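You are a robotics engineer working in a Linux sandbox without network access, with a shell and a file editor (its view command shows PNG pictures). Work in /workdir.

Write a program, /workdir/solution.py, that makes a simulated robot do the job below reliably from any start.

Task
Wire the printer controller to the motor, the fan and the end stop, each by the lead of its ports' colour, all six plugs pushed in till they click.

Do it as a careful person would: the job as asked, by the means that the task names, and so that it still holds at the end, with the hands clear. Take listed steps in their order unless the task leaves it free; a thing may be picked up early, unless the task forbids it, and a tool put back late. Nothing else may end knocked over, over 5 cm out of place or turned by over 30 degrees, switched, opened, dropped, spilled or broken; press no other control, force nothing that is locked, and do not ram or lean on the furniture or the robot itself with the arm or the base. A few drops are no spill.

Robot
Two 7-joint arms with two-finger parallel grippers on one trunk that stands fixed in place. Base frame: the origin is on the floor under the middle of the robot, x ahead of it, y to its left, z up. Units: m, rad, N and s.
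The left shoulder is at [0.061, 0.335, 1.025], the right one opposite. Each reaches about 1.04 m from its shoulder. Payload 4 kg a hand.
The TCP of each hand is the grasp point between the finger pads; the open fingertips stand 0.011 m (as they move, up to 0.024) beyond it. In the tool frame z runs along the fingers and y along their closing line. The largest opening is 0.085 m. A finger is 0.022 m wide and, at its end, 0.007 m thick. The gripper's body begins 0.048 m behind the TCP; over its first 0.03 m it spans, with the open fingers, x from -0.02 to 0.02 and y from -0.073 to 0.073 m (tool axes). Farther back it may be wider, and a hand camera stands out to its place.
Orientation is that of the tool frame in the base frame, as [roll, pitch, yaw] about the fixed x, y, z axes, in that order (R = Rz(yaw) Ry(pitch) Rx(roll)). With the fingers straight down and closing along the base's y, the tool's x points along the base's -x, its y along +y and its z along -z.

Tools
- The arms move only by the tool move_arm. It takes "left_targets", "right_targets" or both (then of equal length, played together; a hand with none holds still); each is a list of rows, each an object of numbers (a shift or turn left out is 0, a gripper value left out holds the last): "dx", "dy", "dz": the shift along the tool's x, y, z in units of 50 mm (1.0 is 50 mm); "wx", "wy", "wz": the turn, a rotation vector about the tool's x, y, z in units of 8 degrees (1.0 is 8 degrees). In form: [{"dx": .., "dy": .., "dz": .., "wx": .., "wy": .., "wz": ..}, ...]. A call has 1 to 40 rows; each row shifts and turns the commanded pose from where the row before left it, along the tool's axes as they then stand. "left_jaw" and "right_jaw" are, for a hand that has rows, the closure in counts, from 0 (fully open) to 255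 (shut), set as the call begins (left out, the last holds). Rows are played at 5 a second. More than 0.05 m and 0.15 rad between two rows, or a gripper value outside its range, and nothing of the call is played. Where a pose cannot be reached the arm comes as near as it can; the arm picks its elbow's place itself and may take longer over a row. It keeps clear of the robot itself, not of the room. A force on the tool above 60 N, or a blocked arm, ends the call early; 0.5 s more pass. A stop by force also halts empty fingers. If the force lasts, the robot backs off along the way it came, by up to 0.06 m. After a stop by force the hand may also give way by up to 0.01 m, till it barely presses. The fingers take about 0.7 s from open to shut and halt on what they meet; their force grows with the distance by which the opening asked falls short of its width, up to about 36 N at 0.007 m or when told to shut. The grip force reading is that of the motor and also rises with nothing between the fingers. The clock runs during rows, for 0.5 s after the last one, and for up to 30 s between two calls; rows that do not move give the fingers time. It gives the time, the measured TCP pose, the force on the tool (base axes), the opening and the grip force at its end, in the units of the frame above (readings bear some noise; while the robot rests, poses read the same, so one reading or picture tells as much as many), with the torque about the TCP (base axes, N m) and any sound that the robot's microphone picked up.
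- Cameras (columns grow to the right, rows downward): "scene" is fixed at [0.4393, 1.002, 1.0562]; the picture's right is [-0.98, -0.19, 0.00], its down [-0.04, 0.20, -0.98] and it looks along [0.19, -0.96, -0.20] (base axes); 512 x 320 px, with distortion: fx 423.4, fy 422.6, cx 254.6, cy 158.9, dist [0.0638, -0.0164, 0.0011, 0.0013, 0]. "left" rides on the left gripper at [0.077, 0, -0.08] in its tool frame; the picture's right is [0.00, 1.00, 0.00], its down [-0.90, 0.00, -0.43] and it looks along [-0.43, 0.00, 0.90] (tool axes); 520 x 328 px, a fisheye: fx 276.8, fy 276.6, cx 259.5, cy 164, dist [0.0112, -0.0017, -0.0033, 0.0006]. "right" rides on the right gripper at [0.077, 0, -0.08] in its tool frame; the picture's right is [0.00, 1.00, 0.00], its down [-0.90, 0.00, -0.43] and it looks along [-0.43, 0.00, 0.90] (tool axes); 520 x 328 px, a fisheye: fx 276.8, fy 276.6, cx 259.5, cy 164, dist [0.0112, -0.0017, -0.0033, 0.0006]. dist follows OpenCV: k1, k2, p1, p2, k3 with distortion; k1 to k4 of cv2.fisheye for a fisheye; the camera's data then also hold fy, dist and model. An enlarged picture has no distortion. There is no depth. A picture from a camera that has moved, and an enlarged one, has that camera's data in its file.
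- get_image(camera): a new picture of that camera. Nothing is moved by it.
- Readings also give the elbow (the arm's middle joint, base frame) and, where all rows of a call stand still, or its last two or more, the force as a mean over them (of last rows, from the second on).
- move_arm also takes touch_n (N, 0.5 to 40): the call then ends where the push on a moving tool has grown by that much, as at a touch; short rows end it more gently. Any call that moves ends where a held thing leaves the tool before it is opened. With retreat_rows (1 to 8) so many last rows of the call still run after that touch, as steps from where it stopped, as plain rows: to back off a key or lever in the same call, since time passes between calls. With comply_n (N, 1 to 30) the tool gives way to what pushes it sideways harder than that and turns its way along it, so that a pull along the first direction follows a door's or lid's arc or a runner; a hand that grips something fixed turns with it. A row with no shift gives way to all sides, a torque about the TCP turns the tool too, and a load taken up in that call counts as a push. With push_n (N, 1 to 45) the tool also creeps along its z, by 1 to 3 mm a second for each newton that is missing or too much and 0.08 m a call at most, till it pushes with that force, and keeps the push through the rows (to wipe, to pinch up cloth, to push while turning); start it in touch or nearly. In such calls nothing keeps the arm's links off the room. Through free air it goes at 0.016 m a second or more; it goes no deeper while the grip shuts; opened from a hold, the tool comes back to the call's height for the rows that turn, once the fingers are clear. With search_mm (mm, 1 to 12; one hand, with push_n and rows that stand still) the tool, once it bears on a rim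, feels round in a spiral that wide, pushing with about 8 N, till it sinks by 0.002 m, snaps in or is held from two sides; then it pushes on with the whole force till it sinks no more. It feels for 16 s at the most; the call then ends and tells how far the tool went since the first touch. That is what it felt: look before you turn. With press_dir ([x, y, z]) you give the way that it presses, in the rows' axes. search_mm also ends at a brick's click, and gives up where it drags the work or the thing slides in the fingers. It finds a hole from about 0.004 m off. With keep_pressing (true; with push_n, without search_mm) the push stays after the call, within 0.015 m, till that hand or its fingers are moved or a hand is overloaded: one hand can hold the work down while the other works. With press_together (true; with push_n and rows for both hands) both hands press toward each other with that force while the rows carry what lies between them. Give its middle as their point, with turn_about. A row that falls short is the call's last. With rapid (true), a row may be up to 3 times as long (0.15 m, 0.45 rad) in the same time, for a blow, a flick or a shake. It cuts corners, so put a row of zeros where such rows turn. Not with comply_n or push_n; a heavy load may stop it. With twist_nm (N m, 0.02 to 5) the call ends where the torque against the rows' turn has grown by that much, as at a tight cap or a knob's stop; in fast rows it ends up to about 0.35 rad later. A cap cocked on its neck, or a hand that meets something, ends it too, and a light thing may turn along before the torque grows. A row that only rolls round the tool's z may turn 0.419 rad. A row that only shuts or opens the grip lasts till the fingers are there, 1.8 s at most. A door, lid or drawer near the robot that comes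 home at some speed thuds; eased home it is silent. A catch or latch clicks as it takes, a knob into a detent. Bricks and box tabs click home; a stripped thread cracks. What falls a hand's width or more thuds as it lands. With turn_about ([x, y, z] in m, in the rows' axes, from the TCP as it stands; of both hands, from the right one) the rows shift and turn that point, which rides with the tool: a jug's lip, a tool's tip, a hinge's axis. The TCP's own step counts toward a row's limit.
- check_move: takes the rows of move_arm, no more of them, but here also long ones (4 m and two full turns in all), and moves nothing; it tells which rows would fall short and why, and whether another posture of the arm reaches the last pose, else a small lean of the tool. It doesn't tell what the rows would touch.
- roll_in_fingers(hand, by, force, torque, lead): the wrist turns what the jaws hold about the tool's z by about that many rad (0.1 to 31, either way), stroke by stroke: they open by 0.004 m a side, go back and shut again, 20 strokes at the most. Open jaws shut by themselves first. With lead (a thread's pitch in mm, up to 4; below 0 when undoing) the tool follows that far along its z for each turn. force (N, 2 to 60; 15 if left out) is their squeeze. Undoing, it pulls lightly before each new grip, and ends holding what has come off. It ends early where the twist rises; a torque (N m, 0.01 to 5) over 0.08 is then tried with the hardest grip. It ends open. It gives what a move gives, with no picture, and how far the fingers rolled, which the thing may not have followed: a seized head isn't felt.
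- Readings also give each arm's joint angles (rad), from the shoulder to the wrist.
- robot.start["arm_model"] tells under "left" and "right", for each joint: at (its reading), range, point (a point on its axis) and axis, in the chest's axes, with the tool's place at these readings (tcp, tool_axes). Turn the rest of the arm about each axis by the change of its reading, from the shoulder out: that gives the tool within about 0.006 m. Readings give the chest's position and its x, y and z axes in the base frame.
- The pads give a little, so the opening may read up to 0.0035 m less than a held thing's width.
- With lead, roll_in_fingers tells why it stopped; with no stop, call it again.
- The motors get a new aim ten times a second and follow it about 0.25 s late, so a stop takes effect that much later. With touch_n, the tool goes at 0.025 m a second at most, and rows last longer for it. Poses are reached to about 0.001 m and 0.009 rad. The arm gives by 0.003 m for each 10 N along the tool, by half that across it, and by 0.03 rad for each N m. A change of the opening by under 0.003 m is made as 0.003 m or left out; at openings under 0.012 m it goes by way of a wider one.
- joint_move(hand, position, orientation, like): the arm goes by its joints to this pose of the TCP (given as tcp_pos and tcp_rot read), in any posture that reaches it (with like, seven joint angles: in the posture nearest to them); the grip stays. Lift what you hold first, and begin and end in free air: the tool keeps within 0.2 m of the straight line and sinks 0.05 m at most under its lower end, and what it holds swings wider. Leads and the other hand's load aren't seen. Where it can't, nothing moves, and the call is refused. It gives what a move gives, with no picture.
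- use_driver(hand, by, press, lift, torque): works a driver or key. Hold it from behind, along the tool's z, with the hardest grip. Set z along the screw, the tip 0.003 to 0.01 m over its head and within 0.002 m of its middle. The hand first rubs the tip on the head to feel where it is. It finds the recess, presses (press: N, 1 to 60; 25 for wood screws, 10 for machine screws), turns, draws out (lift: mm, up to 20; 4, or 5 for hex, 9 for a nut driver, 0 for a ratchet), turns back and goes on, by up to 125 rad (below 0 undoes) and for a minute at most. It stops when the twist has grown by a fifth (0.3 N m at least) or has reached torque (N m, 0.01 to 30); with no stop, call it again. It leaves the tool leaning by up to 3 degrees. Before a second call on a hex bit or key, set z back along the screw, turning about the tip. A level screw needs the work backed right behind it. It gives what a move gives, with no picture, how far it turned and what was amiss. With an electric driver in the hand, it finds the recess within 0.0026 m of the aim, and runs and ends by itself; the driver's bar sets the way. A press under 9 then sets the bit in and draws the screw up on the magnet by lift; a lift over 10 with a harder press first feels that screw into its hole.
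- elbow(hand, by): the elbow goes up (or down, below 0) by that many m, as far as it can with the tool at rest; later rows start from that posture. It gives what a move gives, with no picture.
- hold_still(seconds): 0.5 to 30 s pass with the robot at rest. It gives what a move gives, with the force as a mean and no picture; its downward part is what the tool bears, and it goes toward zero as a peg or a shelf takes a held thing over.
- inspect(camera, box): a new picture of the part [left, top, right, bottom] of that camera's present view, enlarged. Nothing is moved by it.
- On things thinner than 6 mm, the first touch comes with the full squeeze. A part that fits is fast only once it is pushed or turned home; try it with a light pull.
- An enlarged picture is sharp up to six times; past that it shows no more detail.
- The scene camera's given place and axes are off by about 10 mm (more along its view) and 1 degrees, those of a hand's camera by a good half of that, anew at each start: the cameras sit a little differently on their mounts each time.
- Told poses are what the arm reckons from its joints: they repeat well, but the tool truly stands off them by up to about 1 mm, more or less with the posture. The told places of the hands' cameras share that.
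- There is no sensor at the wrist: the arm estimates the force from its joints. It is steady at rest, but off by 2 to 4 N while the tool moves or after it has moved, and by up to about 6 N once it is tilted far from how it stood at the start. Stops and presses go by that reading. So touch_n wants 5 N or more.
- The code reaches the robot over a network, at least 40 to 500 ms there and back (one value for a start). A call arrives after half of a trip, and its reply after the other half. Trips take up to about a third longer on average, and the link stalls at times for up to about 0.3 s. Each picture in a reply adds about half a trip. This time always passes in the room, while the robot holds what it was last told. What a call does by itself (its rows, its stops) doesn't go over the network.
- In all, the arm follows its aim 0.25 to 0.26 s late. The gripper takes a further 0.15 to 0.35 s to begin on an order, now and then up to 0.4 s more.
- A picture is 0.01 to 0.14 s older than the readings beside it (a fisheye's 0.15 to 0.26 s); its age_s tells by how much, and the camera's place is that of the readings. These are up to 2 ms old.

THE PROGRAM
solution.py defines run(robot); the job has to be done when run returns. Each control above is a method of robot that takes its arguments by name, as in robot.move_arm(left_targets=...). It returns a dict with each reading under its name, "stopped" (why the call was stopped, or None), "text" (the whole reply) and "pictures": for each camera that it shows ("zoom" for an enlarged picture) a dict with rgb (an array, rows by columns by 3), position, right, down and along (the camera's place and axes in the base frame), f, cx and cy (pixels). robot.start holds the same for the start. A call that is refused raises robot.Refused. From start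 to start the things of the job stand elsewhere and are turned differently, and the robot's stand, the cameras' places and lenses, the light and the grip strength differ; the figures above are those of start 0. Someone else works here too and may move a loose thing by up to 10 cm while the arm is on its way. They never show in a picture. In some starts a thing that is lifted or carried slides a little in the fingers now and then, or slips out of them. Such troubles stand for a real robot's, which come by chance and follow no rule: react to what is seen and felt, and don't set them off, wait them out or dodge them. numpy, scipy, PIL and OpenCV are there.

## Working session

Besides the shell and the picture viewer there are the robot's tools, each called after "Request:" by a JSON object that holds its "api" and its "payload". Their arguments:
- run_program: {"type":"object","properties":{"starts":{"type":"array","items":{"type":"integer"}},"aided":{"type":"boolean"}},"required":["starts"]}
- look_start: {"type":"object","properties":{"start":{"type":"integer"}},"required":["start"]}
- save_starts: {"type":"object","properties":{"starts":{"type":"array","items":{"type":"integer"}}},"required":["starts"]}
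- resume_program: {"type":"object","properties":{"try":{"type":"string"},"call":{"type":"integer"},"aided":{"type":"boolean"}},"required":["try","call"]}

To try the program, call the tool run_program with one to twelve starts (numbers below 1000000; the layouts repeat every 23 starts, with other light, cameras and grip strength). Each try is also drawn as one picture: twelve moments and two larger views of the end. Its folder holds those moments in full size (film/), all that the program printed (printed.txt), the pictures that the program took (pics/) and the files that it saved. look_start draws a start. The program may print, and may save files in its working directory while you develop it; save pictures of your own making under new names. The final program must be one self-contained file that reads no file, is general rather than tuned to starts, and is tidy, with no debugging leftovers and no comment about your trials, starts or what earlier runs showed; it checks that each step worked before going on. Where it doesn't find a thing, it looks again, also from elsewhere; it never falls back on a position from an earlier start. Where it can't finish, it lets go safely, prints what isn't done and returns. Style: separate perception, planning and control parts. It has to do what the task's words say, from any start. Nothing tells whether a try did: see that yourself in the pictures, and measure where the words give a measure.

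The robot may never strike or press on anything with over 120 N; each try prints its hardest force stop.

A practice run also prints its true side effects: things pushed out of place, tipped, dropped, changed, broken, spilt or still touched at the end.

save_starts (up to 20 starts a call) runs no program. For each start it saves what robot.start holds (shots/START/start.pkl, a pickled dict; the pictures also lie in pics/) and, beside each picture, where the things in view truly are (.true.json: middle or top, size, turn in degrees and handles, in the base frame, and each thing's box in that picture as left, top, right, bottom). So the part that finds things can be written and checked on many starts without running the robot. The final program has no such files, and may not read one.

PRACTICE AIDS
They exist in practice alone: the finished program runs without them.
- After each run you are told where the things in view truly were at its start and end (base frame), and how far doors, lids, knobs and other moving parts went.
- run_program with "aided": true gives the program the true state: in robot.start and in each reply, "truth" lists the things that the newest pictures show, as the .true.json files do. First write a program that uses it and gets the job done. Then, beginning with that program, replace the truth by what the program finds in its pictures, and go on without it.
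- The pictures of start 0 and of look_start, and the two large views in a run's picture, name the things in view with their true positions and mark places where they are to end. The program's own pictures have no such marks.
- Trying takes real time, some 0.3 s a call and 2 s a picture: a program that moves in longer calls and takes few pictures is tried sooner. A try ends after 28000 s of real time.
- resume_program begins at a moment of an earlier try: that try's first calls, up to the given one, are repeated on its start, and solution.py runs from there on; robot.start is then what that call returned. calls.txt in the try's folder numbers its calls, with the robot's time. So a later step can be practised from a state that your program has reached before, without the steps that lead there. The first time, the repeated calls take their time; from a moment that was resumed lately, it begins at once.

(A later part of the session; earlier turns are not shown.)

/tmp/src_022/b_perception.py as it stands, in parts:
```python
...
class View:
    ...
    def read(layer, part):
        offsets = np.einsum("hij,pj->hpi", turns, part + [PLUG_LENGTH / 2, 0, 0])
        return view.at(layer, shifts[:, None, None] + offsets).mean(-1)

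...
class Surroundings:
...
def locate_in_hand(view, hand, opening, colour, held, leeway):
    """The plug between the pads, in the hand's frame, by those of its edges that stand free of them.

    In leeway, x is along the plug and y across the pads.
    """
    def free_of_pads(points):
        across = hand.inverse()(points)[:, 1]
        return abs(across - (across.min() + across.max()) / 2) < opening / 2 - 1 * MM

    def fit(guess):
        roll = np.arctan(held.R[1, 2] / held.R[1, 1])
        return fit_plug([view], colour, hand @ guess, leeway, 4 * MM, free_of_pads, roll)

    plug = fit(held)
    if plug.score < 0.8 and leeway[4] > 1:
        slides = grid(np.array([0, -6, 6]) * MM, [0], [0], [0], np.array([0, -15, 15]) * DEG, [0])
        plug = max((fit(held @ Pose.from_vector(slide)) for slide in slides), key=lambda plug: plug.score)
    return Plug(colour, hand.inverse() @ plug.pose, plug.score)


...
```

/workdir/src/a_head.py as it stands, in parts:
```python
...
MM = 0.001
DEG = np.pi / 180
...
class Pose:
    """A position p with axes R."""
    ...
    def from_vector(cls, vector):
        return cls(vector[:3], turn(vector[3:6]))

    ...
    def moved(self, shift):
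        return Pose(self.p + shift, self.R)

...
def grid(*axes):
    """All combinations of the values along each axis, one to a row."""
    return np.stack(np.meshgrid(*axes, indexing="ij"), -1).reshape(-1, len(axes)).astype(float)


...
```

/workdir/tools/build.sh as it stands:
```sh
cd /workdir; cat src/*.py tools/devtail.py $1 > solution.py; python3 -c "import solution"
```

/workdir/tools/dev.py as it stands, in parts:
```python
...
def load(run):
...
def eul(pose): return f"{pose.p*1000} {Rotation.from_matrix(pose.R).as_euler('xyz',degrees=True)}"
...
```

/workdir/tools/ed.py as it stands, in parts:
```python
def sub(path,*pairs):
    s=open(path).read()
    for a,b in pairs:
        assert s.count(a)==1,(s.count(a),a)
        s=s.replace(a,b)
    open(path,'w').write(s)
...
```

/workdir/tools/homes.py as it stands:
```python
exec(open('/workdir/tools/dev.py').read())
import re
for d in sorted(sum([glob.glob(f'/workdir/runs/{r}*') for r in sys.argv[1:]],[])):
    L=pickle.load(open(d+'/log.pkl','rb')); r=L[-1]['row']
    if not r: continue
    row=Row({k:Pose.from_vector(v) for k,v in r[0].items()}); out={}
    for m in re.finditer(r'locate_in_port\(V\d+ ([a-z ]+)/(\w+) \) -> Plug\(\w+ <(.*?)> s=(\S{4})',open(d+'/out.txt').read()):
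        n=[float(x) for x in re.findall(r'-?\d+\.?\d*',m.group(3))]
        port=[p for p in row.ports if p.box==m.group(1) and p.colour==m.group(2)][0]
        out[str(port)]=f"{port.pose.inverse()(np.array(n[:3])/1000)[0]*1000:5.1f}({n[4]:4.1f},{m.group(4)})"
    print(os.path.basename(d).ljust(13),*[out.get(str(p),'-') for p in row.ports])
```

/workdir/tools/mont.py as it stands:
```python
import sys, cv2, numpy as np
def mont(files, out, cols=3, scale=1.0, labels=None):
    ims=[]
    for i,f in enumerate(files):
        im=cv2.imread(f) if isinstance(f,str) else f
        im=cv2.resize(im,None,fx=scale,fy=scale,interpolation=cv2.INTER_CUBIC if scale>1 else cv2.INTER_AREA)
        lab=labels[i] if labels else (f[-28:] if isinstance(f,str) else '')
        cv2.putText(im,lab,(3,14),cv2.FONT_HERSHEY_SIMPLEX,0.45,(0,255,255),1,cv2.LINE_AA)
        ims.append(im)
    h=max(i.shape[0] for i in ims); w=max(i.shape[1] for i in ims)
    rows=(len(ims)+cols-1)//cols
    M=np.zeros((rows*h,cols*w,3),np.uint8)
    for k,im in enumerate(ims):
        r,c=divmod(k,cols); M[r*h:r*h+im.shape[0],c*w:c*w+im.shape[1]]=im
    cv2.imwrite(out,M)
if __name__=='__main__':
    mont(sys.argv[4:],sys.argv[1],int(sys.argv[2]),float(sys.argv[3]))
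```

```bash
cd /workdir && python3 tools/presses.py 2.8 028 | cut -c1-220 | head -60; cat tools/devtail.py; cat tools/resume.py; ls runs | tail -15
```

```text
028 316 #118 end stop/yel R 24.1 -15N 2d | 25.1 -27N 3d | 34.2 1N 4d snap blk | 34.3 -4N 4d | 34.2 -0N 4d
028 401 #85 end stop/yel R 22.9 -15N 1d | 23.6 -29N 3d | 32.9 -2N 4d snap blk | 32.9 -4N 4d | 33.2 -4N 4d
028 512 #194 end stop/yel   19.2 -4N 1d | 19.6 -29N 2d | 20.8 -28N 4d | 22.6 -3N 9d blk | 22.7 -4N 9d | 97.8 0N 9d
028 512 #207 end stop/yel   28.7 -1N 10d | 29.7 -28N 11d | 31.0 -28N 14d | 33.4 -5N 18d snap blk | 33.4 -4N 18d | 33.4 -0N 18d
028 517 #85 controller/b   28.0 -1N 1d snap | 29.2 -29N 3d | 28.6 -2N 2d | 29.4 1N 2d
028 522 #105 end stop/yel R 21.5 -17N 1d | 22.5 -28N 3d | 30.2 -3N 3d snap blk | 30.1 -4N 3d | 32.2 -0N 3d
028 536 #58 motor/blue     21.6 -2N 1d | 21.9 -30N 2d | 23.1 -36N 3d | 25.4 -40N 4d | 24.3 -4N 0d | 99.9 1N 0d
028 536 #71 motor/blue     33.6 -1N 9d | 34.7 -28N 11d | 36.2 -35N 10d snap | 36.1 -4N 9d | 36.0 -0N 9d
028 536 #219 end stop/yel   26.7 -2N 1d snap | 27.7 -29N 3d | 27.2 -2N 1d | 27.6 0N 1d


# ======== development tracing (not part of the final program)
import pickle as _pickle, traceback as _tb, time as _time, functools as _ft
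np.set_printoptions(precision=2, suppress=True, linewidth=200)
_out = None
_depth = [0]
_n = [0]
def _say(*a):
    global _out
    if _out is None: _out = open('out.txt', 'w')
    print('  ' * _depth[0], *a, file=_out, flush=True)
def _f(x):
    if isinstance(x, Pose):
        e = Rotation.from_matrix(x.R).as_euler('xyz', degrees=True)
        return f"<{x.p*1000} {e.round(1)}>"
    if isinstance(x, Plug): return f"Plug({x.colour} {_f(x.pose)} s={x.score:.2f})"
    if isinstance(x, Port): return f"{x.box}/{x.colour}"
    if isinstance(x, Style): return f"Style(back {x.back/MM:.1f} lean {x.lean/DEG:.0f} roll {x.roll/DEG:.0f} gap {x.gap/MM:.1f} h {x.height/MM:.0f})"
    if isinstance(x, Grip): return f"Grip({_f(x.style)} cost {x.cost:.2f} stretch {stretch(x.hand):.3f} {_f(x.hand)})"
    if isinstance(x, Row): return 'Row' if _quiet[0] else 'Row ' + ' '.join(f"{k}{_f(v)}" for k, v in x.boxes.items())
    if isinstance(x, View): return f'V{getattr(x,"n","")}'
    if isinstance(x, (Job, Arm, Surroundings)): return ''
    if isinstance(x, (list, tuple)): return '[' + ', '.join(_f(y) for y in x) + ']' if len(x) < 13 else f'[{len(x)} items]'
    if isinstance(x, np.ndarray): return str((x * 1000).round(2)) if x.size < 30 else 'array'
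    if isinstance(x, float): return f"{x:.4f}"
    return str(x)[:80]
_quiet = [False]
def _trace(owner, name, args=True):
    f = getattr(owner, name) if owner else globals()[name]
    @_ft.wraps(f)
    def g(*a, **k):
        _quiet[0] = True
        head = name + '(' + (' '.join(_f(x) for x in a) + ' ' + ' '.join(f'{q}={_f(v)}' for q, v in k.items()) if args else '') + ')'
        _quiet[0] = False
        if owner: _say('>', head)
        _depth[0] += 1
        t = _time.process_time()
        try: r = f(*a, **k)
        except Exception as e:
            _depth[0] -= 1; _say('!', name, repr(e)); raise
        _depth[0] -= 1
        if not owner and name == 'plug_grip' and not a[3]: return r
        if not owner: _say('=', head, '->', _f(r), f'{_time.process_time()-t:.1f}s')
        elif r is not None: _say('<', name, _f(r))
        return r
    if owner: setattr(owner, name, g)
    else: globals()[name] = g
for _name in [n for n in vars(Job) if callable(vars(Job)[n]) and not n.startswith('_') and n not in ('look_from', 'look_with', 'report', 'travel', 'work', 'finish', 'step')]: _trace(Job, _name)
for _name in ('find_controller', 'find_row', 'calibrate', 'find_plugs', 'plug_grip', 'locate_loose', 'locate_released', 'cable_grip', 'free_spot', 'next_plug', 'locate_in_port', 'tug_shift'):
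    if _name in globals(): _trace(None, _name, _name in ('locate_in_port',))
_log = []
class _Spy:
    def __init__(s, robot): s._r = robot; s.start = robot.start; s.Refused = robot.Refused; s.calls = 0; s.last = robot.start
    def __getattr__(s, name):
        f = getattr(s._r, name)
        def g(**k):
            s.calls += 1
            try: r = f(**k)
            except Exception as e:
                _say('REFUSED', name, e); raise
            if name in ('get_image', 'inspect'):
                _n[0] = s.calls
                _log.append(dict(call=s.calls, picture=list(r['pictures'].values())[0], tcp=tcp(s.last, 'left').vector(), opening=s.last['left_opening'],
                                 mount=_job[0].arm.mount.vector(), row=_row()))
                _say(f'#{s.calls}', name, k.get('box', ''))
                return r
            s.last = r
            extra = [l[:170] for l in r['text'].split('\n') if not l.startswith(('right', 'chest', 'left_', 'clock', 'left joints'))]
            opts = {q: (np.round(v, 2).tolist() if q == 'press_dir' else v) for q, v in k.items() if q not in ('left_targets', 'right_targets', 'position', 'orientation', 'like')}
            _say(f'#{s.calls}', f"t{r['clock']:.0f}", name[:4], len(k.get('left_targets', [])), opts or '', _f(tcp(r, 'left')), 'F', r['left_force'], 'o', round(r['left_opening'] * 1000, 1),
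                 'q', np.round(r['left_joint angles'], 1).tolist(), 'e', np.round(r['left_elbow'], 2).tolist(), *extra)
            return r
        return g
_job = [None]
def _row():
    row = _job[0].row
    return row and (dict((k, v.vector()) for k, v in row.boxes.items()), [p.filled for p in row.ports])
_init = Job.__init__
def _init2(self, robot):
    _job[0] = self; _init(self, robot)
Job.__init__ = _init2
_vinit = View.__init__
def _vinit2(self, *a, **k):
    _vinit(self, *a, **k); self.n = _n[0]
View.__init__ = _vinit2
_run = run
def run(robot):
    try:
        (globals().get('experiment') or _run)(_Spy(robot))
    except Exception:
        _say(_tb.format_exc()); print(_tb.format_exc()[-600:])
    finally:
        _pickle.dump(_log, open('log.pkl', 'wb'))
# usage: resume.py run call [extra code]  -> builds solution.py that carries on from that call with the logged row
import sys,glob,pickle,os
run,call=sys.argv[1],int(sys.argv[2]); extra=sys.argv[3] if len(sys.argv)>3 else 'pass'
L=pickle.load(open(glob.glob(f'/workdir/runs/{run}*')[0]+'/log.pkl','rb'))
e=[x for x in L if x['call']<=call][-1]
os.system('sh /workdir/tools/build.sh')
open('/workdir/solution.py','a').write(f'''
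def experiment(robot):
    r=robot.move_arm(left_targets=[{{}}]); _job[0]=type('J',(),dict(arm=type('A',(),dict(mount=Pose())),row=None))
    robot.start=dict(r,pictures=robot.get_image(camera='left')['pictures'])
    job=Job(robot); job.arm.mount=Pose.from_vector(np.array({e['mount'].tolist()}))
    job.row=Row({{k:Pose.from_vector(np.array(v)) for k,v in {({k:v.tolist() for k,v in e['row'][0].items()})}.items()}})
    for p,f in zip(job.row.ports,{e['row'][1]}): p.filled=f
    {extra}
    job.wire(); job.finish(); print(job.report())
''')
print(e['call'],e['row'][1])
027_start524
027_start526
027_start536
028_start316
028_start401
028_start503
028_start506
028_start508
028_start510
028_start512
028_start517
028_start518
028_start520
028_start522
028_start536
```

```bash
cd /workdir && grep -n -E '^\s*#(18[7-9]|19[0-9]|20[0-9]|21[0-3]) ' runs/028_start512/out.txt | cut -c1-330; echo; grep -n -E '^\s*#(5[2-9]|6[0-9]|7[0-5]) ' runs/028_start536/out.txt | cut -c1-330
```

```text
396:     #187 t398 move 12 {'touch_n': 10} <[669.9  68.8 795. ] [180.   18.2 179.7]> F [0.5, -0.4, -1.0] o 15.6 q [1.0, 1.3, 1.3, 1.4, 1.8, -1.1, 0.3] e [0.28, -0.01, 1.15]
399:         #188 inspect [215, 181, 303, 269]
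402:       #189 t400 move 5 {'touch_n': 12} <[699.5  67.  795.3] [179.8  18.5 179.2]> F [0.5, -0.4, 0.2] o 15.6 q [1.0, 1.3, 1.3, 1.2, 1.8, -1.1, 0.3] e [0.3, 0.0, 1.14]
403:       #190 t402 move 4 {'touch_n': 8} <[704.9  68.  794.5] [-179.8   18.3  179.6]> F [-0.2, -1.2, -0.2] o 15.6 q [1.0, 1.3, 1.3, 1.2, 1.8, -1.1, 0.2] e [0.3, 0.01, 1.14]
404:       #191 t403 move 4 {'touch_n': 8} <[710.7  67.5 794.8] [-179.8   18.3  179.6]> F [-1.1, -0.9, -0.5] o 15.6 q [0.9, 1.3, 1.3, 1.2, 1.8, -1.1, 0.2] e [0.31, 0.01, 1.14]
405:       #192 t405 move 4 {'touch_n': 8} <[714.7  68.2 795.2] [179.7  18.2 179.5]> F [-1.0, -0.7, -0.4] o 15.6 q [0.9, 1.3, 1.3, 1.2, 1.9, -1.1, 0.2] e [0.31, 0.01, 1.13]
406:       #193 t408 move 20 {'touch_n': 21} <[719.2  68.4 794.8] [179.7  17.6 179.6]> F [-3.6, 0.6, 1.8] o 15.6 q [0.9, 1.3, 1.3, 1.1, 1.9, -1.2, 0.2] e [0.32, 0.01, 1.13] stopped in row 13 (left hand): the force on the tool changed by as much as was asked; the commanded pose now lies on the row's line, as far along as the tool
408:         #194 t410 move 8 {'push_n': 29, 'press_dir': [-0.95, -0.0, 0.3]} <[719.6  68.  794.9] [179.8  16.7 179.8]> F [-29.1, 4.4, 6.3] o 15.6 q [0.9, 1.3, 1.3, 1.1, 1.9, -1.2, 0.2] e [0.32, 0.02, 1.13]
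409:         #195 t412 move 8 {'push_n': 36, 'press_dir': [-0.96, -0.01, 0.29]} <[720.8  66.4 793.7] [-179.8   14.6  179.8]> F [-28.3, 3.3, 8.4] o 15.6 q [0.9, 1.3, 1.3, 1.0, 1.9, -1.2, 0.1] e [0.33, 0.03, 1.13]
410:         #196 t415 move 8 {'push_n': 44, 'press_dir': [-0.97, -0.0, 0.25]} <[722.6  65.4 792.7] [-179.7    9.6  179.8]> F [-2.7, -0.4, 1.6] o 15.6 q [0.8, 1.3, 1.3, 0.9, 1.9, -1.3, 0.1] e [0.36, 0.05, 1.12] stops so far: 1 stopped in row 8 (left hand): the arm was blocked; the commanded pose is now the measured one
411:         #197 t417 move 8 {'push_n': 4, 'press_dir': [-0.99, -0.0, 0.17]} <[722.7  65.  792.5] [-179.9    9.6  179.8]> F [-4.3, 0.0, 2.0] o 15.6 q [0.8, 1.3, 1.3, 0.9, 1.9, -1.4, 0.1] e [0.36, 0.05, 1.12] stops so far: 1
415:       #198 t422 move 20 {'touch_n': 40} <[697.8  64.7 792.6] [-179.9    9.6  179.8]> F [0.0, 0.1, 0.2] o 15.6 q [0.9, 1.3, 1.3, 1.0, 1.9, -1.3, 0.1] e [0.34, 0.03, 1.13] stops so far: 1
416:       #199 t423 move 3 {'touch_n': 40} <[696.2  65.4 792.4] [-179.9    9.6  179.8]> F [-0.8, 0.4, 0.4] o 15.6 q [0.9, 1.3, 1.3, 1.0, 1.9, -1.3, 0.1] e [0.33, 0.03, 1.13] stops so far: 1
417:     #200 t425 move 8 {'touch_n': 12} <[671.3  68.3 794.8] [-179.9   18.4  179.7]> F [0.0, -0.5, -1.3] o 15.6 q [1.0, 1.3, 1.3, 1.4, 1.8, -1.1, 0.3] e [0.28, -0.01, 1.15] stops so far: 1
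420:         #201 inspect [215, 182, 303, 270]
423:       #202 t428 move 5 {'touch_n': 12} <[698.5  68.2 794.5] [180.   18.4 179.2]> F [-1.8, -1.4, -0.9] o 15.6 q [1.0, 1.3, 1.3, 1.3, 1.8, -1.1, 0.3] e [0.3, 0.0, 1.14] stops so far: 1
424:       #203 t429 move 5 {'touch_n': 8} <[705.2  67.5 795.1] [-180.    18.4  179.7]> F [-2.2, -1.0, -0.1] o 15.6 q [1.0, 1.3, 1.3, 1.2, 1.8, -1.1, 0.2] e [0.3, 0.0, 1.14] stops so far: 1
425:       #204 t431 move 4 {'touch_n': 8} <[710.9  68.5 795.3] [-180.    18.4  179.7]> F [-0.6, -1.5, -0.3] o 15.6 q [0.9, 1.3, 1.3, 1.2, 1.9, -1.1, 0.2] e [0.31, 0.01, 1.13] stops so far: 1
426:       #205 t432 move 4 {'touch_n': 8} <[714.9  67.9 794.8] [-180.    18.4  179.2]> F [-0.3, -1.7, 0.5] o 15.6 q [0.9, 1.3, 1.3, 1.2, 1.8, -1.1, 0.2] e [0.31, 0.01, 1.13] stops so far: 1
427:       #206 t440 move 8 {'push_n': 29, 'press_dir': [-0.95, 0.01, 0.32], 'search_mm': 4} <[728.7  65.3 798. ] [179.6   8.8 179.8]> F [-0.9, -1.1, -2.4] o 15.6 q [0.8, 1.3, 1.3, 0.8, 1.9, -1.4, 0.0] e [0.37, 0.06, 1.12] the left tool went since the first touch: [0.0093, -0.0024, 0.0028] stops so far: 1 stopped in row 8 (left 
429:         #207 t442 move 8 {'push_n': 29, 'press_dir': [-0.99, -0.01, 0.15]} <[729.7  65.1 798. ] [179.4   7.  179.9]> F [-27.7, 3.7, 4.5] o 15.6 q [0.7, 1.3, 1.3, 0.7, 1.9, -1.4, -0.0] e [0.38, 0.07, 1.11] stops so far: 1
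430:         #208 t444 move 8 {'push_n': 36, 'press_dir': [-0.99, -0.01, 0.12]} <[731.   65.1 798. ] [179.2   4.7 179.9]> F [-28.1, 3.4, 6.3] o 15.6 q [0.7, 1.4, 1.3, 0.6, 1.9, -1.5, -0.1] e [0.39, 0.09, 1.11] stops so far: 1
431:         #209 t446 move 8 {'push_n': 44, 'press_dir': [-1.0, -0.01, 0.08]} <[733.4  64.8 798.1] [178.1   0.2 179.6]> F [-4.7, -0.2, 2.8] o 15.6 q [0.5, 1.4, 1.3, 0.2, 1.9, -1.7, -0.3] e [0.43, 0.14, 1.08] heard: snap stops so far: 2 stopped in row 8 (left hand): the arm was blocked; the commanded pose is now the measured one
432:         #210 t449 move 8 {'push_n': 4, 'press_dir': [-1.0, -0.0, 0.0]} <[733.4  64.8 798.1] [178.1   0.2 179.6]> F [-4.2, -0.2, 2.1] o 15.6 q [0.5, 1.4, 1.3, 0.2, 1.9, -1.7, -0.3] e [0.43, 0.14, 1.08] stops so far: 2
437:         #211 t451 move 6 {'left_jaw': 178} <[733.4  64.8 798. ] [178.1   0.3 179.6]> F [-0.1, -0.6, -0.3] o 25.4 q [0.5, 1.4, 1.3, 0.2, 1.9, -1.7, -0.3] e [0.43, 0.14, 1.09] stops so far: 2
438:       #212 t453 move 6  <[733.4  63.6 837. ] [178.2   0.5 179.6]> F [-1.1, -1.2, -0.9] o 25.4 q [0.4, 1.4, 1.3, 0.0, 1.9, -1.8, -0.4] e [0.44, 0.17, 1.1] stops so far: 2
440:     #213 t456 move 14 {'left_jaw': 0} <[750.6 279.5 893.1] [-180.     0.8  179.6]> F [-0.9, 0.1, -0.3] o 85.0 q [0.3, 1.2, 1.3, 0.6, 2.0, -1.7, 0.2] e [0.44, 0.21, 1.16] stops so far: 2

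89:         #52 inspect [190, 183, 278, 272]
92:       #53 t137 move 5 {'touch_n': 12} <[701.5 443.9 795.5] [-179.9   11.9 -179.8]> F [-2.2, 0.1, 0.8] o 18.0 q [0.3, 1.2, 1.3, 1.3, 1.8, -1.3, 0.9] e [0.44, 0.21, 1.16]
93:       #54 t138 move 4 {'touch_n': 8} <[707.2 443.5 796. ] [179.7  11.6 179.6]> F [-1.2, -0.8, 0.7] o 18.0 q [0.3, 1.3, 1.3, 1.3, 1.8, -1.3, 0.9] e [0.44, 0.21, 1.15]
94:       #55 t140 move 4 {'touch_n': 8} <[712.3 444.6 796.2] [-179.9   12.  -179.8]> F [-0.5, -0.5, 0.4] o 18.0 q [0.3, 1.3, 1.3, 1.3, 1.8, -1.3, 0.9] e [0.44, 0.21, 1.15]
95:       #56 t142 move 4 {'touch_n': 8} <[716.9 444.7 795.4] [-179.9   12.   179.7]> F [-1.5, 0.5, 0.6] o 18.0 q [0.3, 1.3, 1.3, 1.2, 1.8, -1.3, 0.9] e [0.45, 0.21, 1.15]
96:       #57 t145 move 20 {'touch_n': 21} <[721.6 444.8 796.3] [180.   11.2 179.9]> F [-1.5, 0.5, 1.5] o 18.0 q [0.3, 1.3, 1.3, 1.2, 1.8, -1.3, 0.8] e [0.45, 0.22, 1.15] stopped in row 13 (left hand): the force on the tool changed by as much as was asked; the commanded pose now lies on the row's line, as far along as the tool g
98:         #58 t147 move 8 {'push_n': 29, 'press_dir': [-0.98, -0.0, 0.19]} <[721.9 445.  796.1] [-179.6   10.3 -179.7]> F [-29.7, -2.9, 7.8] o 18.0 q [0.3, 1.3, 1.3, 1.2, 1.8, -1.3, 0.8] e [0.45, 0.22, 1.14]
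99:         #59 t150 move 8 {'push_n': 36, 'press_dir': [-0.98, -0.01, 0.18]} <[723.1 445.1 795.6] [-179.4    9.6 -179.6]> F [-35.7, -4.0, 8.7] o 18.0 q [0.3, 1.3, 1.3, 1.1, 1.8, -1.3, 0.8] e [0.45, 0.23, 1.14]
100:         #60 t152 move 8 {'push_n': 44, 'press_dir': [-0.99, -0.01, 0.17]} <[725.4 445.  795.2] [-179.     8.2 -179.2]> F [-40.3, 1.4, 10.1] o 18.0 q [0.3, 1.3, 1.3, 1.1, 1.8, -1.4, 0.8] e [0.46, 0.24, 1.14]
101:         #61 t154 move 8 {'push_n': 4, 'press_dir': [-0.99, -0.01, 0.14]} <[724.3 444.9 794.5] [-179.9   11.6 -180. ]> F [-4.3, -0.3, 0.9] o 18.0 q [0.3, 1.3, 1.3, 1.2, 1.8, -1.3, 0.8] e [0.45, 0.22, 1.15]
105:       #62 t159 move 20 {'touch_n': 40} <[699.9 444.5 796.1] [-179.9   11.8 -180. ]> F [1.1, 1.0, 0.6] o 18.0 q [0.3, 1.2, 1.3, 1.3, 1.8, -1.3, 0.9] e [0.44, 0.21, 1.16]
106:       #63 t161 move 4 {'touch_n': 40} <[697.4 445.1 794. ] [-179.9   11.9 -180. ]> F [-0.2, 1.1, 0.7] o 18.0 q [0.3, 1.2, 1.3, 1.3, 1.8, -1.3, 0.9] e [0.44, 0.21, 1.16]
107:     #64 t163 move 8 {'touch_n': 12} <[672.2 444.5 796.5] [179.7  11.6 179.9]> F [0.4, 1.0, -0.6] o 18.0 q [0.4, 1.2, 1.3, 1.4, 1.8, -1.2, 1.0] e [0.43, 0.2, 1.17]
110:         #65 inspect [189, 182, 277, 271]
113:       #66 t166 move 6 {'touch_n': 12} <[704.9 443.4 795.3] [-179.8    8.8  179.8]> F [-1.0, 0.1, 1.4] o 18.0 q [0.3, 1.3, 1.3, 1.2, 1.9, -1.3, 0.9] e [0.45, 0.22, 1.15]
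114:       #67 t168 move 4 {'touch_n': 8} <[710.7 443.5 797.1] [179.7   8.6 179.7]> F [-1.2, 1.0, 0.2] o 18.0 q [0.3, 1.3, 1.3, 1.2, 1.9, -1.3, 0.8] e [0.45, 0.22, 1.15]
115:       #68 t170 move 4 {'touch_n': 8} <[715.5 443.2 796.2] [-179.9    8.9  179.8]> F [-1.8, -0.1, 1.1] o 18.0 q [0.3, 1.3, 1.3, 1.2, 1.9, -1.3, 0.8] e [0.45, 0.22, 1.15]
116:       #69 t171 move 4 {'touch_n': 8} <[720.3 443.4 796.5] [-179.8    8.8 -179.8]> F [-1.1, 0.6, 1.4] o 18.0 q [0.3, 1.3, 1.3, 1.1, 1.9, -1.3, 0.8] e [0.45, 0.23, 1.15]
117:       #70 t181 move 8 {'push_n': 29, 'press_dir': [-0.99, -0.0, 0.15], 'search_mm': 4} <[733.6 439.7 798.5] [ 179.6   -0.6 -179. ]> F [-1.4, 0.6, 0.0] o 18.0 q [0.2, 1.3, 1.3, 0.7, 2.0, -1.6, 0.5] e [0.47, 0.28, 1.12] the left tool went since the first touch: [0.008, -0.0035, 0.0017] stopped in row 8 (left hand): it sank an
119:         #71 t183 move 8 {'push_n': 29, 'press_dir': [-1.0, -0.02, -0.01]} <[734.7 440.  798.1] [ 179.8   -2.3 -178.9]> F [-28.4, -2.6, 6.0] o 18.0 q [0.1, 1.3, 1.3, 0.6, 2.0, -1.6, 0.5] e [0.47, 0.29, 1.11]
120:         #72 t186 move 8 {'push_n': 36, 'press_dir': [-1.0, -0.02, -0.04]} <[736.2 440.2 797.1] [-179.6   -0.7 -179.3]> F [-35.1, -2.8, 6.1] o 18.0 q [0.1, 1.3, 1.3, 0.7, 2.0, -1.6, 0.5] e [0.47, 0.29, 1.12] heard: snap
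121:         #73 t188 move 8 {'push_n': 4, 'press_dir': [-1.0, -0.01, -0.01]} <[736.1 439.8 797.1] [ 179.9   -0.5 -179. ]> F [-4.2, 0.5, -0.6] o 18.0 q [0.1, 1.3, 1.3, 0.7, 2.0, -1.6, 0.5] e [0.47, 0.28, 1.12]
126:         #74 t191 move 6 {'left_jaw': 171} <[736.  439.9 797.1] [-180.    -0.6 -179. ]> F [-0.1, 0.9, 0.5] o 28.1 q [0.1, 1.3, 1.3, 0.7, 2.0, -1.6, 0.5] e [0.47, 0.28, 1.12]
127:       #75 t193 move 6  <[737.9 439.6 838.4] [ 179.6   -0.8 -179. ]> F [0.4, 0.0, 0.0] o 28.1 q [0.1, 1.3, 1.3, 0.6, 2.0, -1.6, 0.5] e [0.46, 0.29, 1.14]
```

```bash
cd /workdir && grep -E 'calibrate' runs/028_start536/out.txt | cut -c1-500; sed -n 60,118p runs/028_start536/out.txt | grep -v -E '^\s*#[0-9]+ t' | cut -c1-260; ls runs/028_start536; python3 tools/homes.py 028_start536 | cut -c1-250
```

```text
     = calibrate() -> [<[ 6.77  4.44 10.95] [ 0.8  0.1 -0.3]>, Row controller<[748.92 281.96 773.68] [ 0.  0. -0.]> motor<[748.08 442.   774.4 ] [ 0.   0.  -0.1]> fan<[748.41 141.65 774.9 ] [ 0.   0.  -0.1]> end stop<[748.23  66.7  774.99] [ 0.   0.  -0.1]>, [0.09 0.07 0.06 0.04 0.19 0.09 0.12 0.16 0.1  0.15 0.71 0.47 0.3  0.17 0.08 0.27 0.07 0.1 ]] 0.5s
     #41 inspect [196, 42, 324, 187]
     #43 inspect [182, 41, 322, 186]
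       = find_plugs() -> [Plug(blue <[672.37 474.92 746.09] [ 0.  0. 30.]> s=1.00)] 0.1s
     = locate_loose() -> Plug(blue <[674.25 475.91 746.09] [-0.  -0.  29.6]> s=0.79) 2.4s
   < look_closely Plug(blue <[674.25 475.91 746.09] [-0.  -0.  29.6]> s=0.79)
   = plug_grip() -> Grip(Style(back 16.5 lean 12 roll 0 gap 5.0 h 1) cost 0.00 stretch 0.552 <[655.98 465.52 767.35] [-180.    12.  -150.4]>) 0.2s
   > pick( Plug(blue <[674.25 475.91 746.09] [-0.  -0.  29.6]> s=0.79) Grip(Style(back 16.5 lean 12 roll 0 gap 5.0 h 1) cost 0.00 stretch 0.552 <[655.98 465.52 767.35] [-180.    12.  -150.4]>) )
     > lower_onto( Grip(Style(back 16.5 lean 12 roll 0 gap 5.0 h 1) cost 0.00 stretch 0.552 <[655.98 465.52 767.35] [-180.    12.  -150.4]>) )
     > close_on( Plug(blue <[674.25 475.91 746.09] [-0.  -0.  29.6]> s=0.79) Grip(Style(back 16.5 lean 12 roll 0 gap 5.0 h 1) cost 0.00 stretch 0.552 <[655.98 465.52 767.35] [-180.    12.  -150.4]>) )
     > look_in_hand( [3, 1, 0.0200, 0.0200, 0.0200, 0.0200] )
       #49 inspect [195, 182, 283, 271]
     < look_in_hand Plug(blue <[-16.12  -1.7   25.16] [-180.   -11.9 -180. ]> s=0.65)
     > lift( )
   > holds_well( motor/blue )
   < holds_well True
   > holds_well( motor/blue )
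   < holds_well True
   > insert( motor/blue )
     > check_hold( motor/blue )
       > look_in_hand( [3, 1, 3, 0.3000, 8, 0.3000] )
         #52 inspect [190, 183, 278, 272]
       < look_in_hand Plug(blue <[-16.34  -2.2   25.97] [179.9 -12.3 180. ]> s=0.60)
     > push_home( motor/blue feel=False)
       > press_on( motor/blue )
       < press_on False
     < push_home False
     > draw_out( motor/blue )
     > check_hold( motor/blue )
       > look_in_hand( [3, 1, 3, 0.3000, 8, 0.3000] )
         #65 inspect [189, 182, 277, 271]
       < look_in_hand Plug(blue <[-13.92  -1.25  24.43] [180.   -8.8 180. ]> s=0.64)
     > push_home( motor/blue feel=True)
       > press_on( motor/blue )
calls.txt
film
film.png
log.pkl
out.txt
pics
printed.txt
solution.py
028_start536   -0.4(-0.8,0.85)  -0.4( 0.2,0.97)  -0.2( 0.1,1.00)  -0.4(-0.4,1.00)  -0.3( 0.8,0.97)  -0.2( 0.4,0.98)
```

```bash
cd /workdir && ls shots/536 shots/536/* | head -20; python3 - <<'E'
import json,glob
for f in glob.glob('/workdir/shots/536/**/*left*.true.json',recursive=True)[:1]+glob.glob('/workdir/shots/536/**/*scene*.true.json',recursive=True)[:1]:
    d=json.load(open(f))
    for t in (d if isinstance(d,list) else d.get('things',d)):
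        print(str(t)[:200])
E
grep -h 'look_in_hand Plug' runs/028_start536/out.txt | cut -c1-120; cat tools/dev.py | head -40
```

```text
shots/536/start.pkl

shots/536:
pics
start.pkl

shots/536/pics:
000_left.json
000_left.png
000_left.true.json
000_right.json
000_right.png
000_right.true.json
000_scene.json
000_scene.png
000_scene.true.json
{'name': 'blue lead', 'centre': [0.6, 0.399, 0.743], 'corners': [[0.563, 0.365, 0.742], [0.7, 0.373, 0.745], [0.65, 0.46, 0.745], [0.539, 0.424, 0.742]], 'top_z': 0.745, 'box': [263, 158, 322, 240]}
{'name': 'blue plug', 'centre': [0.664, 0.468, 0.745], 'size': [0.018, 0.011, 0.037], 'yaw': -60.0, 'tilt': 90, 'foot_top_z': [0.74, 0.751], 'box': [317, 218, 331, 233]}
{'name': 'blue plug', 'centre': [0.715, 0.381, 0.745], 'size': [0.018, 0.011, 0.037], 'yaw': -60.0, 'tilt': 90, 'foot_top_z': [0.74, 0.751], 'box': [269, 239, 283, 254]}
{'name': 'red lead', 'centre': [0.55, 0.304, 0.743], 'corners': [[0.51, 0.266, 0.742], [0.627, 0.253, 0.745], [0.629, 0.353, 0.745], [0.514, 0.349, 0.742]], 'top_z': 0.745, 'box': [199, 132, 265, 209]
{'name': 'red plug', 'centre': [0.646, 0.353, 0.745], 'size': [0.013, 0.011, 0.037], 'yaw': -91.0, 'tilt': 90, 'foot_top_z': [0.74, 0.751], 'box': [257, 209, 265, 226]}
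{'name': 'red plug', 'centre': [0.644, 0.253, 0.745], 'size': [0.013, 0.011, 0.037], 'yaw': -91.0, 'tilt': 90, 'foot_top_z': [0.74, 0.751], 'box': [200, 207, 209, 224]}
{'name': 'yellow lead', 'centre': [0.57, 0.007, 0.743], 'corners': [[0.556, -0.05, 0.742], [0.666, 0.004, 0.745], [0.605, 0.096, 0.745], [0.513, 0.017, 0.742]], 'top_z': 0.746, 'box': [56, 145, 123, 2
{'name': 'yellow plug', 'centre': [0.619, 0.105, 0.745], 'size': [0.016, 0.011, 0.037], 'yaw': -57.0, 'tilt': 90, 'foot_top_z': [0.74, 0.751], 'box': [120, 193, 136, 209]}
{'name': 'yellow plug', 'centre': [0.68, 0.013, 0.745], 'size': [0.016, 0.011, 0.037], 'yaw': -57.0, 'tilt': 90, 'foot_top_z': [0.74, 0.751], 'box': [89, 216, 104, 231]}
{'name': 'two way terminal block', 'centre': [0.558, -0.2, 0.75], 'size': [0.012, 0.012, 0.021], 'yaw': -82.0, 'tilt': 0, 'foot_top_z': [0.74, 0.761], 'box': [4, 167, 14, 175]}
{'name': 'red stepper driver', 'centre': [0.638, -0.05, 0.751], 'size': [0.015, 0.02, 0.022], 'yaw': -94.0, 'tilt': 0, 'foot_top_z': [0.74, 0.762], 'box': [61, 199, 73, 214]}
{'name': 'purple stepper driver', 'centre': [0.638, -0.105, 0.751], 'size': [0.015, 0.02, 0.022], 'yaw': -78.0, 'tilt': 0, 'foot_top_z': [0.74, 0.762], 'box': [43, 198, 54, 212]}
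{'name': 'four way terminal block', 'centre': [0.558, -0.26, 0.75], 'size': [0.022, 0.012, 0.021], 'yaw': -96.0, 'tilt': 0, 'foot_top_z': [0.74, 0.761], 'box': [-10, 167, 1, 175]}
{'name': 'purple stepper driver', 'centre': [0.698, -0.05, 0.751], 'size': [0.015, 0.02, 0.022], 'yaw': -99.0, 'tilt': 0, 'foot_top_z': [0.74, 0.762], 'box': [69, 223, 81, 236]}
{'name': 'purple stepper driver', 'centre': [0.698, -0.105, 0.751], 'size': [0.015, 0.02, 0.022], 'yaw': -84.0, 'tilt': 0, 'foot_top_z': [0.74, 0.762], 'box': [52, 220, 64, 234]}
{'name': 'finned heat sink', 'centre': [0.558, -0.335, 0.748], 'size': [0.046, 0.028, 0.016], 'yaw': -85.0, 'tilt': 0, 'foot_top_z': [0.74, 0.756], 'box': [-25, 162, -11, 176]}
{'name': 'blue lead', 'centre': [0.6, 0.399, 0.743], 'corners': [[0.563, 0.365, 0.742], [0.7, 0.373, 0.745], [0.65, 0.46, 0.745], [0.539, 0.424, 0.742]], 'top_z': 0.745, 'box': [137, 250, 223, 300]}
{'name': 'blue plug', 'centre': [0.664, 0.468, 0.745], 'size': [0.018, 0.011, 0.037], 'yaw': -60.0, 'tilt': 90, 'foot_top_z': [0.74, 0.751], 'box': [112, 276, 137, 289]}
{'name': 'blue plug', 'centre': [0.715, 0.381, 0.745], 'size': [0.018, 0.011, 0.037], 'yaw': -60.0, 'tilt': 90, 'foot_top_z': [0.74, 0.751], 'box': [134, 246, 156, 257]}
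{'name': 'red lead', 'centre': [0.55, 0.304, 0.743], 'corners': [[0.51, 0.266, 0.742], [0.627, 0.253, 0.745], [0.629, 0.353, 0.745], [0.514, 0.349, 0.742]], 'top_z': 0.745, 'box': [193, 236, 280, 281]
{'name': 'red plug', 'centre': [0.646, 0.353, 0.745], 'size': [0.013, 0.011, 0.037], 'yaw': -91.0, 'tilt': 90, 'foot_top_z': [0.74, 0.751], 'box': [177, 250, 194, 260]}
{'name': 'red plug', 'centre': [0.644, 0.253, 0.745], 'size': [0.013, 0.011, 0.037], 'yaw': -91.0, 'tilt': 90, 'foot_top_z': [0.74, 0.751], 'box': [214, 229, 230, 240]}
{'name': 'yellow lead', 'centre': [0.57, 0.007, 0.743], 'corners': [[0.556, -0.05, 0.742], [0.666, 0.004, 0.745], [0.605, 0.096, 0.745], [0.513, 0.017, 0.742]], 'top_z': 0.746, 'box': [279, 195, 339, 
{'name': 'yellow plug', 'centre': [0.619, 0.105, 0.745], 'size': [0.016, 0.011, 0.037], 'yaw': -57.0, 'tilt': 90, 'foot_top_z': [0.74, 0.751], 'box': [264, 209, 281, 217]}
{'name': 'yellow plug', 'centre': [0.68, 0.013, 0.745], 'size': [0.016, 0.011, 0.037], 'yaw': -57.0, 'tilt': 90, 'foot_top_z': [0.74, 0.751], 'box': [263, 193, 279, 199]}
{'name': 'two way terminal block', 'centre': [0.558, -0.2, 0.75], 'size': [0.012, 0.012, 0.021], 'yaw': -82.0, 'tilt': 0, 'foot_top_z': [0.74, 0.761], 'box': [348, 176, 354, 185]}
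{'name': 'red stepper driver', 'centre': [0.638, -0.05, 0.751], 'size': [0.015, 0.02, 0.022], 'yaw': -94.0, 'tilt': 0, 'foot_top_z': [0.74, 0.762], 'box': [293, 185, 303, 194]}
{'name': 'purple stepper driver', 'centre': [0.638, -0.105, 0.751], 'size': [0.015, 0.02, 0.022], 'yaw': -78.0, 'tilt': 0, 'foot_top_z': [0.74, 0.762], 'box': [304, 179, 312, 189]}
{'name': 'four way terminal block', 'centre': [0.558, -0.26, 0.75], 'size': [0.022, 0.012, 0.021], 'yaw': -96.0, 'tilt': 0, 'foot_top_z': [0.74, 0.761], 'box': [355, 170, 363, 179]}
{'name': 'purple stepper driver', 'centre': [0.698, -0.05, 0.751], 'size': [0.015, 0.02, 0.022], 'yaw': -99.0, 'tilt': 0, 'foot_top_z': [0.74, 0.762], 'box': [272, 180, 283, 191]}
{'name': 'purple stepper driver', 'centre': [0.698, -0.105, 0.751], 'size': [0.015, 0.02, 0.022], 'yaw': -84.0, 'tilt': 0, 'foot_top_z': [0.74, 0.762], 'box': [283, 175, 292, 185]}
{'name': 'finned heat sink', 'centre': [0.558, -0.335, 0.748], 'size': [0.046, 0.028, 0.016], 'yaw': -85.0, 'tilt': 0, 'foot_top_z': [0.74, 0.756], 'box': [362, 165, 374, 174]}
     < look_in_hand Plug(blue <[-16.12  -1.7   25.16] [-180.   -11.9 -180. ]> s=0.65)
       < look_in_hand Plug(blue <[-16.34  -2.2   25.97] [179.9 -12.3 180. ]> s=0.60)
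       < look_in_hand Plug(blue <[-13.92  -1.25  24.43] [180.   -8.8 180. ]> s=0.64)
     < look_in_hand Plug(red <[-16.48   2.21  25.36] [180.  -11.9 180. ]> s=0.95)
       < look_in_hand Plug(red <[-17.14   2.16  25.74] [180.  -12.8 180. ]> s=0.95)
     < look_in_hand Plug(yellow <[-16.04   2.23  25.49] [180. -12. 180.]> s=1.00)
       < look_in_hand Plug(yellow <[-16.09   2.01  25.91] [179.9 -12.6 179.9]> s=1.00)
     < look_in_hand Plug(blue <[-17.55   2.1   25.48] [180.  -11.9 180. ]> s=0.82)
       < look_in_hand Plug(blue <[-18.38   1.97  26.32] [179.9 -12.5 179.9]> s=1.00)
     < look_in_hand Plug(red <[-17.82   1.71  22.36] [180.   -5.9 180. ]> s=0.96)
       < look_in_hand Plug(red <[-17.98   2.32  22.81] [179.9  -6.4 179.9]> s=1.00)
     < look_in_hand Plug(yellow <[-17.52   0.11  25.65] [-180.   -12.1 -180. ]> s=0.66)
       < look_in_hand Plug(yellow <[-18.27   0.19  26.29] [-180.   -12.8 -180. ]> s=0.76)
import sys, glob, json, pickle, os
sys.path.insert(0,'/workdir/tools')
from mont import mont
exec(''.join(open(f).read() for f in sorted(glob.glob('/workdir/src/*.py'))))
np.set_printoptions(precision=2,suppress=True,linewidth=160)
def overlay(view,plug,reach=0.5e-3,zoom=1):
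    im=np.ascontiguousarray(view.rgb[...,::-1].astype(np.uint8))
    pts,edge,n,clear=plug_edges(view,plug.colour,plug.pose,reach)
    for p,e,c in zip(view.project(plug.pose(pts)),edge,clear):
        cv2.circle(im,tuple((e*16).astype(int)),24,(0,255,0) if c else (255,0,255),-1,cv2.LINE_AA,4)
        cv2.circle(im,tuple((p*16).astype(int)),12,(0,0,0),-1,cv2.LINE_AA,4)
    return im
def fmt(pose): 
    v=pose.vector(); return f"{v[:3]*1000} {np.degrees(v[3:])}"
def load(run):
    d=glob.glob(f'/workdir/runs/{run}*')[0]; L={}
    for e in pickle.load(open(d+'/log.pkl','rb')):
        e['view']=View(e['picture'],Pose.from_vector(e['mount'])); e['hand']=Pose.from_vector(e['tcp'])
        if e['row']:
            r=Row({k:Pose.from_vector(v) for k,v in e['row'][0].items()})
            for p,f in zip(r.ports,e['row'][1]): p.filled=f
            e['row']=r
        L[e['call']]=e
    return L
def bgr(view): return np.ascontiguousarray(view.rgb[...,::-1].astype(np.uint8))
def eul(pose): return f"{pose.p*1000} {Rotation.from_matrix(pose.R).as_euler('xyz',degrees=True)}"
def sheet(L,ks,name='a',cols=4,w=400,h=320):
    ims=[]
    for k in ks:
        im=bgr(L[k]['view']) if not isinstance(k,np.ndarray) else k
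        s=min(w/im.shape[1],h/im.shape[0]); im=cv2.resize(im,None,fx=s,fy=s,interpolation=cv2.INTER_AREA)
        im=cv2.copyMakeBorder(im,0,h-im.shape[0],0,w-im.shape[1],cv2.BORDER_CONSTANT)
        if not isinstance(k,np.ndarray): cv2.putText(im,str(k),(5,20),0,0.7,(0,0,255),2)
        ims.append(im)
    while len(ims)%cols: ims.append(ims[0]*0)
    cv2.imwrite(f'/workdir/view/{name}.png',np.vstack([np.hstack(ims[i:i+cols]) for i in range(0,len(ims),cols)]))
```

```bash
cd /workdir && python3 - <<'E'
import re,glob,numpy as np
for d in sorted(glob.glob('runs/02[2-8]_start*')):
    try: t=open(d+'/out.txt').read()
    except: continue
    m=re.findall(r'look_in_hand Plug\((\w+) <\[\s*(\S+)\s+(\S+)\s+(\S+)\s*\] \[\s*(\S+)\s+(\S+)\s+(\S+)\s*\]> s=([\d.]+)',t)
    c=re.search(r'calibrate\(\) -> \[<\[(.*?)\] \[(.*?)\]>, Row controller<\[(.*?)\].*>, \[([^\]]*)\]\]',t)
    if not m or not c: continue
    up=[(float(x[2]),float(x[7])) for x in m if abs(abs(float(x[4]))-180)<3]
    good=[y for y,s in up if s>0.85]
    mis=np.array(c.group(4).split(),float)
    print(d[5:],'ctrl',c.group(3),'mis %.2f/%.2f'%(np.median(mis),mis.max()),'y %.1f'%np.median(good) if good else '-', 'low:',[(y,s) for y,s in up if s<=0.85])
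E
```

```text
022_start289 ctrl 620.63 248.19 773.59 mis 0.05/0.28 y -0.2 low: [(-0.14, 0.53)]
022_start316 ctrl 620.4  349.32 775.59 mis 0.06/0.21 y -0.2 low: [(-0.13, 0.85)]
022_start323 ctrl 619.66 347.91 773.52 mis 0.06/0.42 y -0.3 low: [(0.15, 0.68), (0.13, 0.34)]
022_start35 ctrl 747.27 281.02 774.25 mis 0.08/0.48 y 0.9 low: [(1.15, 0.76)]
022_start353 ctrl 620.47 298.62 774.84 mis 0.08/0.21 y -0.2 low: []
022_start377 ctrl 620.19 247.14 773.5  mis 0.07/0.58 y 0.2 low: [(0.04, 0.48)]
022_start38 ctrl 748.3  278.55 773.04 mis 0.07/0.41 y -0.3 low: [(0.19, 0.72)]
022_start42 ctrl 621.2  348.68 773.78 mis 0.07/0.18 y -0.7 low: [(-0.82, 0.78), (-0.67, 0.55)]
022_start430 ctrl 619.31 248.06 774.71 mis 0.07/0.23 y 0.7 low: [(0.48, 0.77)]
022_start45 ctrl 619.54 298.21 774.86 mis 0.05/0.10 y 0.4 low: []
022_start458 ctrl 620.22 247.94 774.37 mis 0.09/0.20 y -0.1 low: []
028_start316 ctrl 620.49 349.41 775.43 mis 0.08/0.23 y -0.2 low: [(-0.52, 0.58)]
028_start401 ctrl 619.8  348.02 774.58 mis 0.10/0.37 y 0.5 low: []
028_start503 ctrl 748.05 279.86 774.85 mis 0.08/0.29 y 0.1 low: []
028_start506 ctrl 748.45 279.68 775.21 mis 0.10/0.50 y 0.1 low: [(0.03, 0.53), (-0.17, 0.53)]
028_start508 ctrl 749.3  281.34 773.01 mis 0.16/0.84 y 0.4 low: []
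028_start510 ctrl 749.02 280.63 773.72 mis 0.11/0.39 y 0.9 low: [(1.04, 0.63)]
028_start512 ctrl 747.59 281.28 772.53 mis 0.18/0.36 y 1.9 low: [(-0.85, 0.67), (-1.06, 0.66), (1.85, 0.51), (-0.87, 0.67), (-0.98, 0.72), (-1.13, 0.71)]
028_start517 ctrl 748.9  279.92 775.27 mis 0.12/0.24 y 0.2 low: []
028_start518 ctrl 748.01 280.   774.64 mis 0.04/0.10 y 0.9 low: [(0.54, 0.63)]
028_start520 ctrl 748.19 280.06 775.57 mis 0.07/0.27 y 0.6 low: []
028_start522 ctrl 619.42 247.6  773.51 mis 0.07/0.26 y 0.3 low: [(0.86, 0.77)]
028_start536 ctrl 748.92 281.96 773.68 mis 0.11/0.71 y 2.2 low: [(-1.7, 0.65), (-2.2, 0.6), (-1.25, 0.64), (2.1, 0.82), (0.11, 0.66), (0.19, 0.76)]
```

```bash
cd /workdir && cp -r src /tmp/src_028 && cat tools/ed.py && python3 - <<'E'
exec(open('/workdir/tools/ed.py').read())
sub(B,('''    plug = fit(held)
    if plug.score < 0.8 and leeway[4] > 1:
        slides = grid(np.array([0, -6, 6]) * MM, [0], [0], [0], np.array([0, -15, 15]) * DEG, [0])
        plug = max((fit(held @ Pose.from_vector(slide)) for slide in slides), key=lambda plug: plug.score)
''','''    def best_of(guesses):
        return max(((fit(guess), guess) for guess in guesses), key=lambda pair: pair[0].score)

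    plug = fit(held)
    if plug.score < 0.9:
        plug, held = best_of(held.moved([0, aside * MM, 0]) for aside in (0, -2, 2))
    if plug.score < 0.8 and leeway[4] > 1:
        slides = grid(np.array([0, -6, 6]) * MM, [0], [0], [0], np.array([0, -15, 15]) * DEG, [0])
        plug, _ = best_of(held @ Pose.from_vector(slide) for slide in slides)
'''))
E
cat > tools/inhand.py <<'E'
exec(open('/workdir/tools/dev.py').read())
import re,time
from multiprocessing import Pool
def one(d):
    t=open(d+'/out.txt').read(); L=load(d.split('/')[-1]); out=[]
    for m in re.finditer(r'> look_in_hand\( \[(.*?)\] \)\n\s*#(\d+) inspect.*\n\s*< look_in_hand Plug\((\w+) <\[(.*?)\] \[(.*?)\]> s=([\d.]+)',t):
        lee=tuple(float(x) for x in m.group(1).split(',')); e=L[int(m.group(2))]; p=np.array(m.group(4).split(),float)*MM; a=np.array(m.group(5).split(),float); s=float(m.group(6))
        if s>=0.9: continue
        held=Pose(p*[1,0,1] if abs(abs(a[0])-180)<3 else p,Rotation.from_euler('xyz',a,degrees=True).as_matrix())
        t0=time.time(); r=locate_in_hand(e['view'],e['hand'],e['opening'],m.group(3),held,lee)
        out.append(f"{d[-12:]} #{m.group(2)} {m.group(3)} old {p/MM} {a} {s:.2f} new {eul(r.pose)} {r.score:.2f} {time.time()-t0:.1f}s")
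    return out
with Pool(4) as P:
    for o in P.map(one,[d for a in sys.argv[1:] for d in sorted(glob.glob(f'/workdir/runs/{a}*'))]):
        for l in o: print(l)
E
python3 tools/inhand.py 028 022
```

```text
def sub(path,*pairs):
    s=open(path).read()
    for a,b in pairs:
        assert s.count(a)==1,(s.count(a),a)
        s=s.replace(a,b)
    open(path,'w').write(s)
def swap(path,start,end,new):
    s=open(path).read()
    assert s.count(start)==1,(s.count(start),start)
    i=s.index(start); j=s.index(end,i+len(start)) if end else len(s)
    open(path,'w').write(s[:i]+new+s[j:])
A,B,C,D=['/workdir/src/'+n for n in ('a_head.py','b_perception.py','c_planning.py','d_control.py')]multiprocessing.pool.RemoteTraceback: 
"""
Traceback (most recent call last):
  File "/workdir/tools/inhand.py", line 7, in one
    lee=tuple(float(x) for x in m.group(1).split(',')); e=L[int(m.group(2))]; p=np.array(m.group(4).split(),float)*MM; a=np.array(m.group(5).split(),float); s=float(m.group(6))
                                                          ~^^^^^^^^^^^^^^^^^
KeyError: 46
"""

The above exception was the direct cause of the following exception:

Traceback (most recent call last):
  File "/workdir/tools/inhand.py", line 14, in <module>
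    for o in P.map(one,[d for a in sys.argv[1:] for d in sorted(glob.glob(f'/workdir/runs/{a}*'))]):
             ~~~~~^^^^^^^^^^^^^^^^^^^^^^^^^^^^^^^^^^^^^^^^^^^^^^^^^^^^^^^^^^^^^^^^^^^^^^^^^^^^^^^^^
KeyError: 46
```

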